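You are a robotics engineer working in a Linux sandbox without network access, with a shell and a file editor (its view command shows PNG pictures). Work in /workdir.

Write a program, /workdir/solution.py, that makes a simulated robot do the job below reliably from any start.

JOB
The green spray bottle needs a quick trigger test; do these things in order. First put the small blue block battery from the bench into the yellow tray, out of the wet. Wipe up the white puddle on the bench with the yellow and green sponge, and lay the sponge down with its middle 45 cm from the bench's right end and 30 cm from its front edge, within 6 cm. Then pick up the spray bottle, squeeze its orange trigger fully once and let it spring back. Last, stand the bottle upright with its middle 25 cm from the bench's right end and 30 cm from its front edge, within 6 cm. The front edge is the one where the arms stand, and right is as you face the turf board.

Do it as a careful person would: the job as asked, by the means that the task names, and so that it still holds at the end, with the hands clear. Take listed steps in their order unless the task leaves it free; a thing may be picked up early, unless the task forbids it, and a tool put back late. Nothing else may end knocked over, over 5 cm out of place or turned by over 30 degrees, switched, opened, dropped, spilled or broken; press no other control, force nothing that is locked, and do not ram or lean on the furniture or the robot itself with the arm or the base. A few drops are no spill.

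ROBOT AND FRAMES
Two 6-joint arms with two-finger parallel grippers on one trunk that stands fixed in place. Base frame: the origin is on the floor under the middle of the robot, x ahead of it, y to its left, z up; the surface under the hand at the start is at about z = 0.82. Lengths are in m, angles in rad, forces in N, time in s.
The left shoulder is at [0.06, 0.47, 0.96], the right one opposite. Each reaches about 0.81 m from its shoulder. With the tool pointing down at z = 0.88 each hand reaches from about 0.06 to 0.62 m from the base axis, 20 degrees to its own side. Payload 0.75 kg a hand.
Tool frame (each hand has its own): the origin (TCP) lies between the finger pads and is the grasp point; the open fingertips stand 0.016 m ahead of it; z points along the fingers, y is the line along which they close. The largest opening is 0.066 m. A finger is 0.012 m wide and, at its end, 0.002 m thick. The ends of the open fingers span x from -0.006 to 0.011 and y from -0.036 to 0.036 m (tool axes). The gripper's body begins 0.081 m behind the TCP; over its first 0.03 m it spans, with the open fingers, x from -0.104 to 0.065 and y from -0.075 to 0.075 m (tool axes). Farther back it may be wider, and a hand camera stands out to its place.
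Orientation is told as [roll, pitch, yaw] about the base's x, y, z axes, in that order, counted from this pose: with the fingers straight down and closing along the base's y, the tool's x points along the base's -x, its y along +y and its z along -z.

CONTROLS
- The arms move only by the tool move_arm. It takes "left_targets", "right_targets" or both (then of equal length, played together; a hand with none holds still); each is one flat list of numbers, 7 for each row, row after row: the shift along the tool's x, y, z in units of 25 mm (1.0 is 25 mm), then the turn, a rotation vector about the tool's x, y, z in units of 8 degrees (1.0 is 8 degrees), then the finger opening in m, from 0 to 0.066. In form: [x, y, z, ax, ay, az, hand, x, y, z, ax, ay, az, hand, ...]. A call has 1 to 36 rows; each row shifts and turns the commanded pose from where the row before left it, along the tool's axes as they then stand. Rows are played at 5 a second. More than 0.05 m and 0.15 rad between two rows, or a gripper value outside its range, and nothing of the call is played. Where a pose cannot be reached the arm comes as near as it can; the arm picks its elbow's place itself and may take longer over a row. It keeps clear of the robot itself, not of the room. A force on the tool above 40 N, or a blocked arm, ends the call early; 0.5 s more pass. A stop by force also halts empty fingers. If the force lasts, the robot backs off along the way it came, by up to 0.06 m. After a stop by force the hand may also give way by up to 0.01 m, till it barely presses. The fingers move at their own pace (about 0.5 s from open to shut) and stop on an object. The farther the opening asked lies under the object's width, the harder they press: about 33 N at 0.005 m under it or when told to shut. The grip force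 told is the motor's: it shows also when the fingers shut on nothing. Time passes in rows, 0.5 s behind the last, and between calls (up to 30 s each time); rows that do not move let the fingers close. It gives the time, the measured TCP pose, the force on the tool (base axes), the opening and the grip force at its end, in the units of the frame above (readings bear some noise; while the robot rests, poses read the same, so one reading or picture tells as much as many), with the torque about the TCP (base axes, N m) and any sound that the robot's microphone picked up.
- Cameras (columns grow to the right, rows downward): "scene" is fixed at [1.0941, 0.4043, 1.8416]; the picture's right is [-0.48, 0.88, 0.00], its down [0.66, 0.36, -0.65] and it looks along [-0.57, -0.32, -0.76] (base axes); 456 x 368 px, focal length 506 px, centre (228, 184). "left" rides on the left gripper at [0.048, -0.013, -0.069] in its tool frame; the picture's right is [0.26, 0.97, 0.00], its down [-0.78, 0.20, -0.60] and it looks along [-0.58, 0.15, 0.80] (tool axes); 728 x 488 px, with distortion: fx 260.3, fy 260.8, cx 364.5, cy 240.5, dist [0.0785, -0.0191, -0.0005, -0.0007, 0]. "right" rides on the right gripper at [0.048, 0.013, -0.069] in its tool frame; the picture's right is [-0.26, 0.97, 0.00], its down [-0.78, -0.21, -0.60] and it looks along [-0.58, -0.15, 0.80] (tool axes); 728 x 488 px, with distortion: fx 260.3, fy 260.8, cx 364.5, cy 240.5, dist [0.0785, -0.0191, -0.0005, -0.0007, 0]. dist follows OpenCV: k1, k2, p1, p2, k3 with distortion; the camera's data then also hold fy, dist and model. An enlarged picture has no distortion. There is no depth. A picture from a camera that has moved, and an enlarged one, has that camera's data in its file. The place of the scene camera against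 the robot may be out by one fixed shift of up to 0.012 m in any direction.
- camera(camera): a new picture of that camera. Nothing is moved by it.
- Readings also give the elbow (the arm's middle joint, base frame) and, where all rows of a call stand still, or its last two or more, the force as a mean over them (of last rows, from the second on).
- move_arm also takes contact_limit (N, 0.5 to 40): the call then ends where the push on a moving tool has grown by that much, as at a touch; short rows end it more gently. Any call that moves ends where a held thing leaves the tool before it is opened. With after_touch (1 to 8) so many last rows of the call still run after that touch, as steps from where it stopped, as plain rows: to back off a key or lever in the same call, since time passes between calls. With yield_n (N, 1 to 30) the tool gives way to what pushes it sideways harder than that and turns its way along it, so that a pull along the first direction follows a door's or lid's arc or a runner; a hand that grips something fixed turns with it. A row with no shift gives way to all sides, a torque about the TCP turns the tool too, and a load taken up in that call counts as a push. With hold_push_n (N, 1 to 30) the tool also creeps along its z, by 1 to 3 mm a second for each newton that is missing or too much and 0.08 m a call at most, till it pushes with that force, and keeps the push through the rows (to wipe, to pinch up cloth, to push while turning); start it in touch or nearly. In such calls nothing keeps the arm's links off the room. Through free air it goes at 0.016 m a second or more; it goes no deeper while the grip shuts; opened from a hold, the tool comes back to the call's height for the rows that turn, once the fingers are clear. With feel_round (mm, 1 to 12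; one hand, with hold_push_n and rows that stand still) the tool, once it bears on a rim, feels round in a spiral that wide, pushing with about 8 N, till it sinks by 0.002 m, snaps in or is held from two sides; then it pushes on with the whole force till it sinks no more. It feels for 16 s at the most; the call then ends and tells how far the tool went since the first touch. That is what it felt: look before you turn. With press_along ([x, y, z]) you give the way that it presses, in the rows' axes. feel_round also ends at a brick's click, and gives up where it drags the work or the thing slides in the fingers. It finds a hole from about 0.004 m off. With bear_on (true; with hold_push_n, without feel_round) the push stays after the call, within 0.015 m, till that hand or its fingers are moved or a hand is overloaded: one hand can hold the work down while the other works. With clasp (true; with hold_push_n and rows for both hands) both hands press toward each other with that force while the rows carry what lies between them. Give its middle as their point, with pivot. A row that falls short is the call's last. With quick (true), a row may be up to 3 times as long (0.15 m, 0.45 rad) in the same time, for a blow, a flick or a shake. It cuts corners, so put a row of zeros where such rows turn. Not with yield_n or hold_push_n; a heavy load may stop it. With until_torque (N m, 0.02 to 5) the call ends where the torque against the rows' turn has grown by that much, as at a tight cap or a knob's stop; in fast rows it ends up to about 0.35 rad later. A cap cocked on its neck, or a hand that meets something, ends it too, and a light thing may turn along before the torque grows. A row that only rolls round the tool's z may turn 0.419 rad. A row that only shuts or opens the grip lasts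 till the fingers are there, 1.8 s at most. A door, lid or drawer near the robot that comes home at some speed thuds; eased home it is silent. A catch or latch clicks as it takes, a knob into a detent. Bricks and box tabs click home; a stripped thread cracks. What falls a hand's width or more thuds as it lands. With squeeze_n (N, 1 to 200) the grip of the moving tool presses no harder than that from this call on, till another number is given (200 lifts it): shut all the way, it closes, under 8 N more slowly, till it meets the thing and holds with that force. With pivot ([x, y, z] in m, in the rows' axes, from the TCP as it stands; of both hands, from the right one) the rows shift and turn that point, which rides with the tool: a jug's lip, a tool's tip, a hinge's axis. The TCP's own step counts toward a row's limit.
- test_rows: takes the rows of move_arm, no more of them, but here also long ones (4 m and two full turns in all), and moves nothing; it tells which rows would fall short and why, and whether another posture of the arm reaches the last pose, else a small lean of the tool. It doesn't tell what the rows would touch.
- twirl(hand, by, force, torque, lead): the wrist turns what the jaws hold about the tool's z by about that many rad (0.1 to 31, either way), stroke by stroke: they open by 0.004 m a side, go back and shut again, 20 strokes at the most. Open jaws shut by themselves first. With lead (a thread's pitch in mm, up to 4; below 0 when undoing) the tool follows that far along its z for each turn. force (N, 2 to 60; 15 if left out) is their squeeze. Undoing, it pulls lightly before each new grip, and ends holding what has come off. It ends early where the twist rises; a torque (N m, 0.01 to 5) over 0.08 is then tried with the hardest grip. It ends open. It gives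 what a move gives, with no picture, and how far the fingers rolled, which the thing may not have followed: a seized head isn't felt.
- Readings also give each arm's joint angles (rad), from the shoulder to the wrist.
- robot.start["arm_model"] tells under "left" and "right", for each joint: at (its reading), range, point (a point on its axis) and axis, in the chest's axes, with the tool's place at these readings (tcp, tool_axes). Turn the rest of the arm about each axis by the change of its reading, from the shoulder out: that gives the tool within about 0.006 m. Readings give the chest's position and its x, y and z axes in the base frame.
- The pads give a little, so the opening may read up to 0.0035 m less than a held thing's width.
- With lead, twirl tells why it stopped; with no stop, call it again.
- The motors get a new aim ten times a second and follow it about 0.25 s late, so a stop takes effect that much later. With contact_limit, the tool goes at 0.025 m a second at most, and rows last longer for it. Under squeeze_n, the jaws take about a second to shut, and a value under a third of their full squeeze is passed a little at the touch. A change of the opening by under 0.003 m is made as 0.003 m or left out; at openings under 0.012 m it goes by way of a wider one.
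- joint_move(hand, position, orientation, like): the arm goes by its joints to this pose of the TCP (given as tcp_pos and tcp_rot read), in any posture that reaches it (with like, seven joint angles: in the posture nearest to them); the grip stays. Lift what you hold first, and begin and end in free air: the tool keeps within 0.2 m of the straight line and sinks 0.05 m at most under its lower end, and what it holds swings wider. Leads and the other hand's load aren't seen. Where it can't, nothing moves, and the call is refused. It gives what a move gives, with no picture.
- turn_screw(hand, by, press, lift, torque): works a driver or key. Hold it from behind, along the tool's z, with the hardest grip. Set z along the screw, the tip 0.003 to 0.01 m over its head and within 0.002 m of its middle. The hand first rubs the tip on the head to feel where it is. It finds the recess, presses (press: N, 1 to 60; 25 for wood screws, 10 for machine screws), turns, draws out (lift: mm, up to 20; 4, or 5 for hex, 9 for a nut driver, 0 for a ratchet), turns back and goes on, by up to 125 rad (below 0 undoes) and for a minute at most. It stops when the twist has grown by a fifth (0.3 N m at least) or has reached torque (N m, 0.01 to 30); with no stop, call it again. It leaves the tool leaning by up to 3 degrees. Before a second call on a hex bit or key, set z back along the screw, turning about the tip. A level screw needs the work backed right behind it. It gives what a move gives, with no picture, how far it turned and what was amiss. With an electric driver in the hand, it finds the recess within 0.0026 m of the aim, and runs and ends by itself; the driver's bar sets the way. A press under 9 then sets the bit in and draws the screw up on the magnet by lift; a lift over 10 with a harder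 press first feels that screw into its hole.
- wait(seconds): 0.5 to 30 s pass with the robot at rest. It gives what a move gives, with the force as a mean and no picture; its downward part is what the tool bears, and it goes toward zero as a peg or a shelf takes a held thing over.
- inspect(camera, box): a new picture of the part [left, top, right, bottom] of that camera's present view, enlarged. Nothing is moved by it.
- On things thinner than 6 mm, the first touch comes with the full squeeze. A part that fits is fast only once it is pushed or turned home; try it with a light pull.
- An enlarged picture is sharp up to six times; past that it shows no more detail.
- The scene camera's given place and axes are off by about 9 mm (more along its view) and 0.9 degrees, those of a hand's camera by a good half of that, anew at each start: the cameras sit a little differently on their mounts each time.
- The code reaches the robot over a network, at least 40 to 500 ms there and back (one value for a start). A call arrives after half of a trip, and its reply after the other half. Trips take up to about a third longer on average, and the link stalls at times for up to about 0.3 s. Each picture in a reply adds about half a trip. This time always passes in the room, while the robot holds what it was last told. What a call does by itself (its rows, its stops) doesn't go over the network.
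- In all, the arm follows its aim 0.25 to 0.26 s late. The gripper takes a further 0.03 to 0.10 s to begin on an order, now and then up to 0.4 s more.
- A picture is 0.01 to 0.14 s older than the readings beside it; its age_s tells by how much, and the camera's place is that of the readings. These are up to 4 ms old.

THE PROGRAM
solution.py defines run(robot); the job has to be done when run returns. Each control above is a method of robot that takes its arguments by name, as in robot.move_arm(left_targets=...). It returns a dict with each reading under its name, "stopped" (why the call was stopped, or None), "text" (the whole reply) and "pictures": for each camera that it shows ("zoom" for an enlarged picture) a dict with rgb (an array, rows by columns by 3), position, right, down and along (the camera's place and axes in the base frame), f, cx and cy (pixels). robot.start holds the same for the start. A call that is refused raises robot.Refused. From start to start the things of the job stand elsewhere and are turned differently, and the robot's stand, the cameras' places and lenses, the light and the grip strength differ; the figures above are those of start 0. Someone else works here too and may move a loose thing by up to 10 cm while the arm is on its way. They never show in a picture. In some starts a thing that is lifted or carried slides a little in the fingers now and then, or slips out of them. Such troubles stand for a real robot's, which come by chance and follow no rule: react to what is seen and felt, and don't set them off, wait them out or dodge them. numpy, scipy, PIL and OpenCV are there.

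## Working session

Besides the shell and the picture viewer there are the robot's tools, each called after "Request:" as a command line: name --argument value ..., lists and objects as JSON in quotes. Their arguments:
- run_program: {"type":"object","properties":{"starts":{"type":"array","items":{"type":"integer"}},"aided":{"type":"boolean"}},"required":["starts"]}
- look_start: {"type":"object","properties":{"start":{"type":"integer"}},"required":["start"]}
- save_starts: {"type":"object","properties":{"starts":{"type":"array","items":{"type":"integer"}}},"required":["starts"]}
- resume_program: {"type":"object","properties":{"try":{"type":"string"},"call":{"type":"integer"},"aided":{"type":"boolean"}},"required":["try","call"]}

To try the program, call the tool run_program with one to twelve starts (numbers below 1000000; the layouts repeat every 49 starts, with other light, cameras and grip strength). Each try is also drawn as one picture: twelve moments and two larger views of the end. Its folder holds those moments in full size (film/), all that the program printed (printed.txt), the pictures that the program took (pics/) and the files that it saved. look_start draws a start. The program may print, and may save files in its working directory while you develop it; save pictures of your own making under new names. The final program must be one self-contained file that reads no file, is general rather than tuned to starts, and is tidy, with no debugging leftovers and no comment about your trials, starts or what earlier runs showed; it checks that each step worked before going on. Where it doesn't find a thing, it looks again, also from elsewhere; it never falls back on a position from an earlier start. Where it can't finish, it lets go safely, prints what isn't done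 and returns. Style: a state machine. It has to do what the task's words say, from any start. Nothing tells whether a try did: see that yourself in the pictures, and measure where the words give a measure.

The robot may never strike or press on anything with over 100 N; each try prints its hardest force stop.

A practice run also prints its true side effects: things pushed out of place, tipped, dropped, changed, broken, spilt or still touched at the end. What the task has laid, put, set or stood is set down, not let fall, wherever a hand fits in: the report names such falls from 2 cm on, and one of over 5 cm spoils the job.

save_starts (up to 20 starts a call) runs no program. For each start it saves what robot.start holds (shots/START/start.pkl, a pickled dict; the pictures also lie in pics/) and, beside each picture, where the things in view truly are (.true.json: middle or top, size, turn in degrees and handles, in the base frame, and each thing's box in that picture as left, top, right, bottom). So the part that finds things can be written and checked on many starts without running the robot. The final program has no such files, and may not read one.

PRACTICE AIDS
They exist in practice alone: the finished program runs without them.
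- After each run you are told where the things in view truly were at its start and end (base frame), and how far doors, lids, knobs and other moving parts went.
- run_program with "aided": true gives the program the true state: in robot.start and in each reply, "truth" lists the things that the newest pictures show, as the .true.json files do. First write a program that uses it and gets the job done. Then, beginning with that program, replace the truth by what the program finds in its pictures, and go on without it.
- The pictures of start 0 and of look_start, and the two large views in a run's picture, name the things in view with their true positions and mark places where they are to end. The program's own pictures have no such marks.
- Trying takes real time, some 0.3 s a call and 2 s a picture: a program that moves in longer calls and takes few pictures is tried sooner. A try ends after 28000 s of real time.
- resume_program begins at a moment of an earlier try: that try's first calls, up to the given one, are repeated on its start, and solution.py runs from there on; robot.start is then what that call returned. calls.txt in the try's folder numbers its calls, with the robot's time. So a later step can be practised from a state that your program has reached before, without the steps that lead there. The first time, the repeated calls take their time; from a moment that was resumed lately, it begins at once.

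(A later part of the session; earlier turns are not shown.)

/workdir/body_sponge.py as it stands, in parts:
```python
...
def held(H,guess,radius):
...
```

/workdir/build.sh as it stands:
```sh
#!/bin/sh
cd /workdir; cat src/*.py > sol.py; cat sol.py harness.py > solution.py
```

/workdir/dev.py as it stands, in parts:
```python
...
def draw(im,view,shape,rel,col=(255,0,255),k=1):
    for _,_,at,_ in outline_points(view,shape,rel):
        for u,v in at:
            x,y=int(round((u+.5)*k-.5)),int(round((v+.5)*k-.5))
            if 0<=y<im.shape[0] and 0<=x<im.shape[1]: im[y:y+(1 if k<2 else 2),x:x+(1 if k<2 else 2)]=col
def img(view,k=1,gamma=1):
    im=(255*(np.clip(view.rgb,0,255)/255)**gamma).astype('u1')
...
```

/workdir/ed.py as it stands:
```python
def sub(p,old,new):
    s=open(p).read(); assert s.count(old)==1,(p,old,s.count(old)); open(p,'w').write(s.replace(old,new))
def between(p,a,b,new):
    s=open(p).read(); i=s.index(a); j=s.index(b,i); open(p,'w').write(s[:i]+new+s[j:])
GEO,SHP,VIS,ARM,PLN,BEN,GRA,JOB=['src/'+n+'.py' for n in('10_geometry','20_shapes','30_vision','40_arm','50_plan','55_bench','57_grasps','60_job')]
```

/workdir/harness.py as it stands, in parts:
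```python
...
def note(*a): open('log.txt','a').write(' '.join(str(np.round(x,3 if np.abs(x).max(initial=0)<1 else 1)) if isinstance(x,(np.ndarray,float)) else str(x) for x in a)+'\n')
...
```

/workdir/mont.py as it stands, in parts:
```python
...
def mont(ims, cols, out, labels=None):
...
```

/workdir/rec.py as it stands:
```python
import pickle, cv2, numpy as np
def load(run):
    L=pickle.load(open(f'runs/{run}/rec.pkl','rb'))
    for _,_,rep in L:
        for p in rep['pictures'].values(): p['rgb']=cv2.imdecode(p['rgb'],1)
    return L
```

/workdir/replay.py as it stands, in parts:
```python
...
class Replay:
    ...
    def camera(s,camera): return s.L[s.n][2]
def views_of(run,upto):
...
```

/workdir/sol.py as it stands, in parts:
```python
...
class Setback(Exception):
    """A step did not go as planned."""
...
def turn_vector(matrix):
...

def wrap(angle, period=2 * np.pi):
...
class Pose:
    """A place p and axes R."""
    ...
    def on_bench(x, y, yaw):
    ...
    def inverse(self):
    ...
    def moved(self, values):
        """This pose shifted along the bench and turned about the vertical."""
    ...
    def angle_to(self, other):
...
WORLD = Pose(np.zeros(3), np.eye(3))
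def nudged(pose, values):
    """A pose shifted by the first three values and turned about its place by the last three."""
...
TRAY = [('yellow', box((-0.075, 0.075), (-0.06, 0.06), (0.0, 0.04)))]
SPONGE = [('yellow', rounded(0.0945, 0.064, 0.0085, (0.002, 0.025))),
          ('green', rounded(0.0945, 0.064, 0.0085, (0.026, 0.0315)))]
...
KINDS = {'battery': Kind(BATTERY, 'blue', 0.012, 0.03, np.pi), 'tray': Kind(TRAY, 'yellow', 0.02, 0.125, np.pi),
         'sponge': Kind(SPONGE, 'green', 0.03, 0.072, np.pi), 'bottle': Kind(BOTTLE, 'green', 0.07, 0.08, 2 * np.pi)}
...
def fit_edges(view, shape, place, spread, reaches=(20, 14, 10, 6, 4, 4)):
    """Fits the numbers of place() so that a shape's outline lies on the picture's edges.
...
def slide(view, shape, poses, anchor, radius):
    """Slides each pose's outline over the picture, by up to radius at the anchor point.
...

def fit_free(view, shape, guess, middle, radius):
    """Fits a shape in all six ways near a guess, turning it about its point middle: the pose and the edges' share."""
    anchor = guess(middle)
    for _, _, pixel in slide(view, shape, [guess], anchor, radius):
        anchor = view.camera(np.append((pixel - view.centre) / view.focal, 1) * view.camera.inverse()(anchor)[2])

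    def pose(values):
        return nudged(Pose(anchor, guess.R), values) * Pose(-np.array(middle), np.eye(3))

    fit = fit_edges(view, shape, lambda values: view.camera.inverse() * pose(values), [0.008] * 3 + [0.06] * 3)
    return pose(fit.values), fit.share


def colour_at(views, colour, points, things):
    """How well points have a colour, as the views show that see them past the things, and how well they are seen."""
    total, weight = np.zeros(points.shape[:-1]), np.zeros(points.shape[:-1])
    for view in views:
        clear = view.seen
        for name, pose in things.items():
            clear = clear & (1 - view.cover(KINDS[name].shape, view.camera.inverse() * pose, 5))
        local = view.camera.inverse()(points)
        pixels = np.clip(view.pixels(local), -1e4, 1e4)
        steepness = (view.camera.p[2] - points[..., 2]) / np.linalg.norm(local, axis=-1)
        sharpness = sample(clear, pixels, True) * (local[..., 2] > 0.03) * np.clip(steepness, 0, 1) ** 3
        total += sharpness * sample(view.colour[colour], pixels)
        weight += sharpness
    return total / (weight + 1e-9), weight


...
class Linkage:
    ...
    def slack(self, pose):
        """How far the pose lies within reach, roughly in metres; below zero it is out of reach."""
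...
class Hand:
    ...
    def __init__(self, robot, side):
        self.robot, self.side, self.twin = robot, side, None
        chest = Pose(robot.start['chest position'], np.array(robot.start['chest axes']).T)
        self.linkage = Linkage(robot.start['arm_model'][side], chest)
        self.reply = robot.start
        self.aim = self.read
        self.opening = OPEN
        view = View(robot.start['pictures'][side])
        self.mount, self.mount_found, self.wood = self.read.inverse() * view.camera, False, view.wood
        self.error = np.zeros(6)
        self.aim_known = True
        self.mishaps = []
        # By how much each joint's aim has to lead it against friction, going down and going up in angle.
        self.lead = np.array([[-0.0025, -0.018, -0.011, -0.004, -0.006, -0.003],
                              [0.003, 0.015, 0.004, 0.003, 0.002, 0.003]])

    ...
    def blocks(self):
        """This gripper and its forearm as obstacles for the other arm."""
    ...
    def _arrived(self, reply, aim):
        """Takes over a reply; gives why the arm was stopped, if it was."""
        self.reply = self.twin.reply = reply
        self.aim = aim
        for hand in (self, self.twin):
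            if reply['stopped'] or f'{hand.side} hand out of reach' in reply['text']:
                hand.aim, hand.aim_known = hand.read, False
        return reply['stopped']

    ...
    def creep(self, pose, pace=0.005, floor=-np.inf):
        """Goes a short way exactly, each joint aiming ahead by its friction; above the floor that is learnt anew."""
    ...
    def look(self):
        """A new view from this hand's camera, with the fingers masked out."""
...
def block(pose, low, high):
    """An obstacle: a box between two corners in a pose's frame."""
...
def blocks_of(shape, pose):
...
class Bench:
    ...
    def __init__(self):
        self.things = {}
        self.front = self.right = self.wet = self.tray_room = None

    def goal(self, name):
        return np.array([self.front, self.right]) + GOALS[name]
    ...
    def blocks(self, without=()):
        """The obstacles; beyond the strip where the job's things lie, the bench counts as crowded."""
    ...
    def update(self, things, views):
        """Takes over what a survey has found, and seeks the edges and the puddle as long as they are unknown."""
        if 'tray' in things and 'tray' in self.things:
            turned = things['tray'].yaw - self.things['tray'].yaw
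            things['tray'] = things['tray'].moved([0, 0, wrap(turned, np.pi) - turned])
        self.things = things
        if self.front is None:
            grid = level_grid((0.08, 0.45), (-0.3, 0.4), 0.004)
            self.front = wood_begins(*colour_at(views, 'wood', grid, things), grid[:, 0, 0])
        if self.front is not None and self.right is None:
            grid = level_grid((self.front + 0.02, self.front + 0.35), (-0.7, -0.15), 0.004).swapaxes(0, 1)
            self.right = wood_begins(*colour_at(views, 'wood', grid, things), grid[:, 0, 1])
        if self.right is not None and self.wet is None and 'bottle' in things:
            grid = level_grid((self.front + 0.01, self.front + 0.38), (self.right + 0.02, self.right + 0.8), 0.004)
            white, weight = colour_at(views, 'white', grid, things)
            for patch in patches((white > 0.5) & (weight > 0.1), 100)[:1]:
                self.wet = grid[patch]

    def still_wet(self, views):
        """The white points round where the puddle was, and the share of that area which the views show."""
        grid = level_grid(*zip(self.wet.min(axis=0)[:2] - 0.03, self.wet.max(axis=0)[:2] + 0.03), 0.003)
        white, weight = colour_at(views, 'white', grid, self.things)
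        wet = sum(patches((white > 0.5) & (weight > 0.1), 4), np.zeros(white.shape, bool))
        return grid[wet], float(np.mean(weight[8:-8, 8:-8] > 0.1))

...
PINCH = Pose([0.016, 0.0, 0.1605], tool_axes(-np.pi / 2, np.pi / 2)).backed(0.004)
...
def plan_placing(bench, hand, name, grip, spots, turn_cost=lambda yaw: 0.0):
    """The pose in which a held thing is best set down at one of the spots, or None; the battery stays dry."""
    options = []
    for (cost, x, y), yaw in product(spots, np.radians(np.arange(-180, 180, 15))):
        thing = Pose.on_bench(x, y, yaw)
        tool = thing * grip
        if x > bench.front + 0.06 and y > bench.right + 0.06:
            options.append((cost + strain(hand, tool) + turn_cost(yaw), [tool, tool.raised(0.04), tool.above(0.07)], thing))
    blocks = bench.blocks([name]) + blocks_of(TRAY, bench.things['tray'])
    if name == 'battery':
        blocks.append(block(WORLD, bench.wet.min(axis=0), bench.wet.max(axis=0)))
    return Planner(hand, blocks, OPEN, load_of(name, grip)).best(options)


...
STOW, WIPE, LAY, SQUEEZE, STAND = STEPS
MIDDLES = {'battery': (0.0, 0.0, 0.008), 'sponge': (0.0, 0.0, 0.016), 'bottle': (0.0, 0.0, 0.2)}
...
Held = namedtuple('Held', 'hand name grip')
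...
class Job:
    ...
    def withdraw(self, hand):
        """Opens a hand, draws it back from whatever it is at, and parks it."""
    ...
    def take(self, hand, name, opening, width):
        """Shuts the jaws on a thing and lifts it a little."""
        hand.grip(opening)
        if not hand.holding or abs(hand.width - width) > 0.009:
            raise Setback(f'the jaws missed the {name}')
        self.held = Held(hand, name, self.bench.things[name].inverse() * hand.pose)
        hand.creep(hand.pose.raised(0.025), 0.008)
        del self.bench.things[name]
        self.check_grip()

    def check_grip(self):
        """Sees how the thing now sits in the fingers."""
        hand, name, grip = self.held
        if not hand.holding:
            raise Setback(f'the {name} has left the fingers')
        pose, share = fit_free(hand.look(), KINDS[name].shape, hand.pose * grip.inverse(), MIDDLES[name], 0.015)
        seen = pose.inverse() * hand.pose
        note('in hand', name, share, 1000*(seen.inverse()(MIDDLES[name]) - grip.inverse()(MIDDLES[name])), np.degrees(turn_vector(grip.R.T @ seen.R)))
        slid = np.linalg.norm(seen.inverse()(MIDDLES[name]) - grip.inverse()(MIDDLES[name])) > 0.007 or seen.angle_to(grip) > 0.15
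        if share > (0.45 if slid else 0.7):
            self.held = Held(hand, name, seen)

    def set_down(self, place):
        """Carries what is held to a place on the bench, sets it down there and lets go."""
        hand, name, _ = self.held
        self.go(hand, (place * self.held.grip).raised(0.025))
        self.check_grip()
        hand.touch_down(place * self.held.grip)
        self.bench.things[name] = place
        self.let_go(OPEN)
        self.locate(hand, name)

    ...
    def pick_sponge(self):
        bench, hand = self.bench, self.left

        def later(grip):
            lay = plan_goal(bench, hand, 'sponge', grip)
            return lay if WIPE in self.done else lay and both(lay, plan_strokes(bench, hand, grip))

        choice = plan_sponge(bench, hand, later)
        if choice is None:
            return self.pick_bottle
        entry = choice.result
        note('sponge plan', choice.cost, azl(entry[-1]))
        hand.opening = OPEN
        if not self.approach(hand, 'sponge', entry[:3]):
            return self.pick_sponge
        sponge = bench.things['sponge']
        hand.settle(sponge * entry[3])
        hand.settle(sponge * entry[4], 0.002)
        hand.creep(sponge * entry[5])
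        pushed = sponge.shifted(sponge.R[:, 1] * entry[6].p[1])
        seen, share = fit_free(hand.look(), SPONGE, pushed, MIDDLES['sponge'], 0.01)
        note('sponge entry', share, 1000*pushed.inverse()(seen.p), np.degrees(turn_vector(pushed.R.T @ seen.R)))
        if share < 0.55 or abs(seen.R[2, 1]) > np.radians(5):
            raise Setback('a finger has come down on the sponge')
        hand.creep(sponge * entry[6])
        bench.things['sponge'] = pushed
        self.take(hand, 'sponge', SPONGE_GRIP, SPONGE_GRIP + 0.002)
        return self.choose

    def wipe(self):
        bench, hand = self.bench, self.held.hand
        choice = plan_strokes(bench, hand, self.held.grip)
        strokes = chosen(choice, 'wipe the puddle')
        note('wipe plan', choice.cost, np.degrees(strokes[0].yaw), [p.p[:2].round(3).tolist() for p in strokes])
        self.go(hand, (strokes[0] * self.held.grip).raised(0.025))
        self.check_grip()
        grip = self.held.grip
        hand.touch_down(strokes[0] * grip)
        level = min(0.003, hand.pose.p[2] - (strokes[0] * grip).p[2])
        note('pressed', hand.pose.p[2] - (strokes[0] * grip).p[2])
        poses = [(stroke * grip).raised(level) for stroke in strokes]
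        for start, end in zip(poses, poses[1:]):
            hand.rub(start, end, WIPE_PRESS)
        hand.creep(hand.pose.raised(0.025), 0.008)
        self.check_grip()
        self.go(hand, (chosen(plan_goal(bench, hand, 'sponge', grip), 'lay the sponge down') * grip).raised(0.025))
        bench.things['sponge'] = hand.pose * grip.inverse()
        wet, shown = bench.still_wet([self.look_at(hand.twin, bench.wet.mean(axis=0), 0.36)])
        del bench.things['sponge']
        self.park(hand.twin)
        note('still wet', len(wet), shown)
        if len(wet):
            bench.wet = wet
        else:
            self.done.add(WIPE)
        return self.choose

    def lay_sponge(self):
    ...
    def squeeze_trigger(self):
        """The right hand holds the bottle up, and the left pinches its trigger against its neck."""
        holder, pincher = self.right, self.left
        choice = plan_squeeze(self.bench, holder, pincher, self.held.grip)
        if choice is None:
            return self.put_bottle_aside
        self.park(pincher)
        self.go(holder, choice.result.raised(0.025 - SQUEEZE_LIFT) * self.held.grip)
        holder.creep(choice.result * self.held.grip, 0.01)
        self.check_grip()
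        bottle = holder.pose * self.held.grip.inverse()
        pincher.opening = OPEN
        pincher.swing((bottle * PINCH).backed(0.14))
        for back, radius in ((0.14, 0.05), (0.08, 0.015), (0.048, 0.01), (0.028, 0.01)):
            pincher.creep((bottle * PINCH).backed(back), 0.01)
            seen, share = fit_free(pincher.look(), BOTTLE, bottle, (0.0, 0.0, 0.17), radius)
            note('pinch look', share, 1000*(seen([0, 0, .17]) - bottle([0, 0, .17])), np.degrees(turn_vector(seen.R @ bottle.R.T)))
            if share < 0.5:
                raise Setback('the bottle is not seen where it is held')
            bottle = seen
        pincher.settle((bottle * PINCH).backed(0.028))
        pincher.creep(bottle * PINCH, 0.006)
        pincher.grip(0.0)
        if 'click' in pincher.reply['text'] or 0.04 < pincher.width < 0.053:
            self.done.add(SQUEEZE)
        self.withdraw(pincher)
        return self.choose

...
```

```bash
cd /workdir; cat > t32.py <<'E'
from replay import *
H,V=views_of('020_start14',76); v=V[H['left']][-1]
v.tool=nudged(v.tool,np.r_[-.0009,-.0003,-.00046,np.radians([.3,-1.6,-.7])])
yaw=v.tool.azimuth
g=Pose.on_bench(.312,.121,yaw)
ims=[]
for rad in (.01,.004):
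    seen,share=fit_free(v,SPONGE,g,MIDDLES['sponge'],rad); print(share,1000*g.inverse()(seen.p),np.degrees(turn_vector(g.R.T@seen.R)))
    im=img(v); draw(im,v,SPONGE,v.camera.inverse()*g,(255,255,0)); draw(im,v,SPONGE,v.camera.inverse()*seen); ims.append(im)
for c in('green','yellow'): ims.append(np.dstack([(255*v.colour[c]*(.5+.5*v.seen)).astype('u1')]*3))
mont(ims,2,'v/z.png')
E
python3 t32.py
```

```text
0.2185792349726776 [1.3832 2.5475 4.8598] [0.0654 0.1158 0.5918]
0.6432748538011696 [1.5123 2.9146 0.4541] [0.0917 0.3416 1.3861]
```

View /workdir/v/z.png

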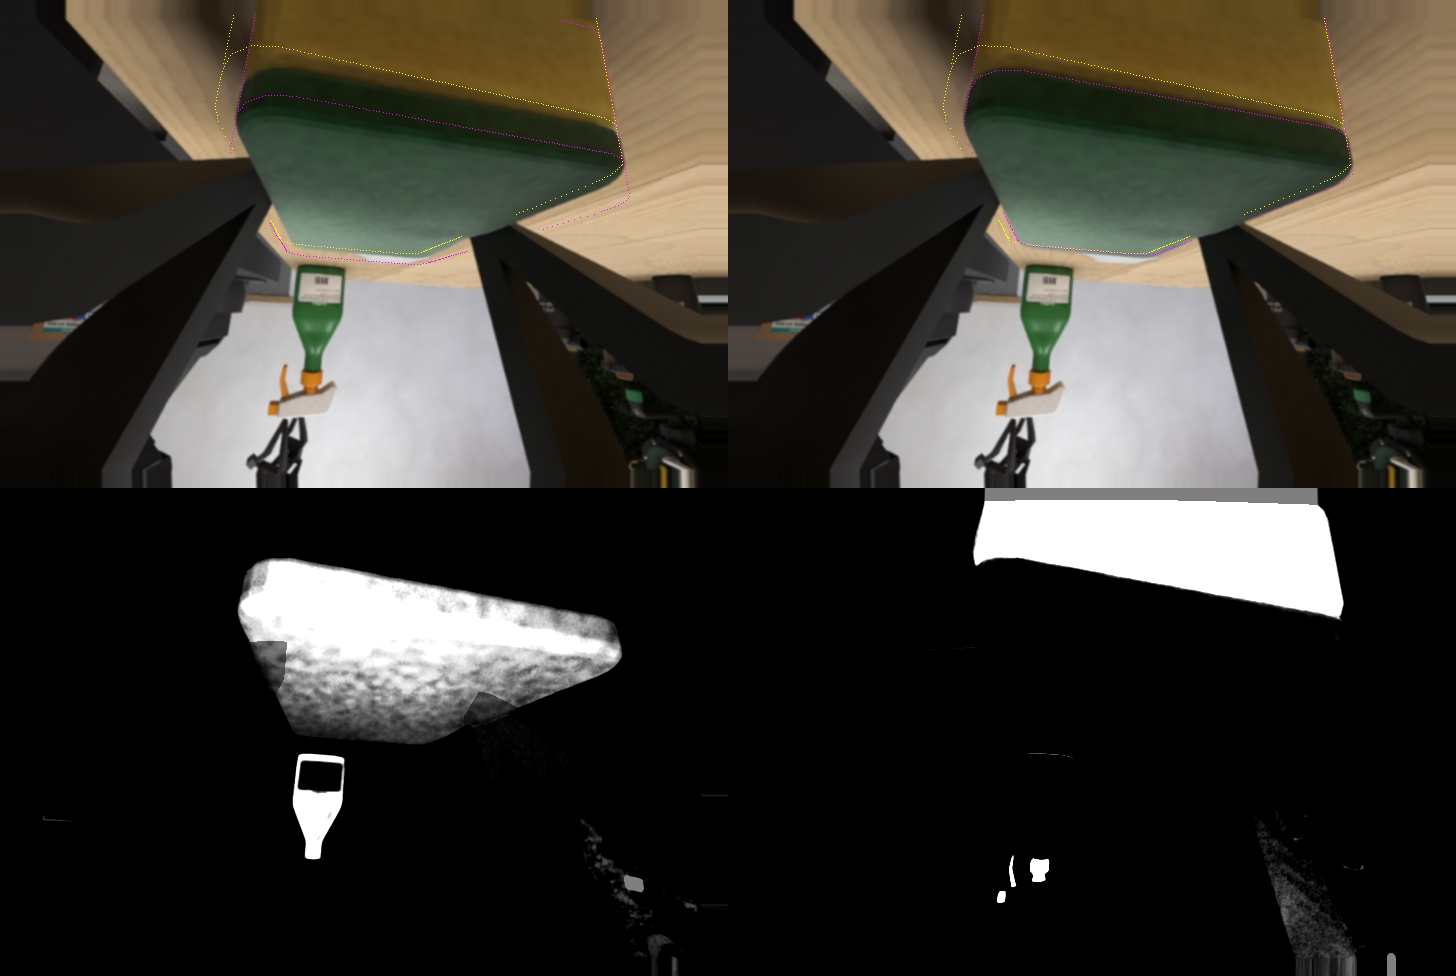

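```bash
cd /workdir; cat > e3.py <<'E'
from ed import *
between(VIS,"def fit_free(","def colour_at(",'''def fit_free(view, shape, guess, middle, radius):
    """Fits a shape in all six ways near a guess, turning it about its point middle: the pose and the edges' share."""
    anchors, fits = [guess(middle)], []
    depth = view.camera.inverse()(anchors[0])[2]
    for _, _, pixel in slide(view, shape, [guess], anchors[0], radius):
        anchors.append(view.camera(np.append((pixel - view.centre) / view.focal, 1) * depth))
    for anchor in anchors:
        def pose(values, anchor=anchor):
            return nudged(Pose(anchor, guess.R), values) * Pose(-np.array(middle), np.eye(3))

        fit = fit_edges(view, shape, lambda values: view.camera.inverse() * pose(values), [0.008] * 3 + [0.06] * 3)
        fits.append((pose(fit.values), fit.share))
    return max(fits, key=lambda fit: fit[1])


''')
between(JOB,"    def check_grip(self):","    def set_down(",'''    def check_grip(self):
        """Sees how the thing now sits in the fingers; one that was taken askew may have turned square to them."""
        hand, name, grip = self.held
        if not hand.holding:
            raise Setback(f'the {name} has left the fingers')
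        view, skew, fits = hand.look(), wrap(grip.azimuth, np.pi / 2), []
        for guess in [grip] + [grip.moved([0, 0, -skew])] * bool(abs(skew) > 0.1):
            pose, share = fit_free(view, KINDS[name].shape, hand.pose * guess.inverse(), MIDDLES[name], 0.015)
            fits.append((share, pose.inverse() * hand.pose))
        share, seen = max(fits, key=lambda fit: fit[0])
        shift = np.linalg.norm(seen.inverse()(MIDDLES[name]) - grip.inverse()(MIDDLES[name]))
        note('in hand', name, share, 1000*(seen.inverse()(MIDDLES[name]) - grip.inverse()(MIDDLES[name])), np.degrees(turn_vector(grip.R.T @ seen.R)))
        if share > (0.45 if shift > 0.007 or seen.angle_to(grip) > 0.15 else 0.7):
            self.held = Held(hand, name, seen)

''')
sub(JOB,"if share < 0.55 or abs(seen.R[2, 1]) > np.radians(5):","if share < 0.45 or abs(seen.R[2, 1]) > np.radians(3.5):")
sub(ARM,"        self.mishaps = []\n","        self.mishaps = []\n        self.clicks = 0\n")
sub(ARM,"        self.aim = aim\n        for hand in","        self.aim = aim\n        self.clicks += 'heard: click' in reply['text']\n        for hand in")
sub(JOB,"""        holder.creep(choice.result * self.held.grip, 0.01)
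        self.check_grip()
""","""        self.check_grip()
        holder.creep(choice.result * self.held.grip, 0.01)
""")
sub(JOB,"""            if share < 0.5:
                raise""","""            if share < 0.5 or pincher.linkage.slack(seen * PINCH) < -0.005:
                raise""")
sub(JOB,"""        pincher.grip(0.0)
        if 'click' in pincher.reply['text'] or 0.04 < pincher.width < 0.053:
            self.done.add(SQUEEZE)
        self.withdraw(pincher)
""","""        clicks = pincher.clicks
        with suppress(Setback):
            pincher.grip(0.0)
        if pincher.clicks == clicks and not 0.04 < pincher.width < 0.0475:
            raise Setback('the trigger has not gone home')
        self.done.add(SQUEEZE)
        self.withdraw(pincher)
""")
sub(JOB,"""        if len(wet):
            bench.wet = wet
        else:
            self.done.add(WIPE)
        return self.choose
""","""        if not len(wet):
            self.done.add(WIPE)
            return self.choose
        before, bench.wet = bench.wet, wet
        if len(wet) > 0.8 * len(before):
            raise Setback('the sponge does not take the puddle up')
        return self.choose
""")
sub(BEN,"self.wet.max(axis=0)[:2] + 0.03), 0.003)","self.wet.max(axis=0)[:2] + 0.03), 0.003)")
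sub(BEN,"(self.right + 0.02, self.right + 0.8), 0.004)","(self.right + 0.02, self.right + 0.8), 0.003)")
sub(BEN,"(weight > 0.1), 100)[:1]","(weight > 0.1), 170)[:1]")
sub(GRA,"""    blocks = bench.blocks([name]) + blocks_of(TRAY, bench.things['tray'])
    if name == 'battery':
        blocks.append(block(WORLD, bench.wet.min(axis=0), bench.wet.max(axis=0)))
""","""    blocks = bench.blocks([name]) + blocks_of(TRAY, bench.things['tray'])
    if not bench.dry:
        blocks.append(block(WORLD, bench.wet.min(axis=0), bench.wet.max(axis=0)))
""")
sub(GRA,"or None; the battery stays dry.","or None; it is kept out of the wet.")
sub(BEN,"        self.front = self.right = self.wet = self.tray_room = None\n","        self.front = self.right = self.wet = self.tray_room = None\n        self.dry = False\n")
sub(JOB,"            self.done.add(WIPE)\n","            bench.dry = True\n            self.done.add(WIPE)\n")
E
python3 e3.py; ./build.sh; timeout 560 python3 t16.py 2>&1 | grep -E "NONE|FAIL|Error" | cut -c1-200; grep -h "heard" runs/0[12]*/log.txt | grep -o "heard[^']*" | sort | uniq -c
```

```text
     12 heard: click
      3 heard: thud
```

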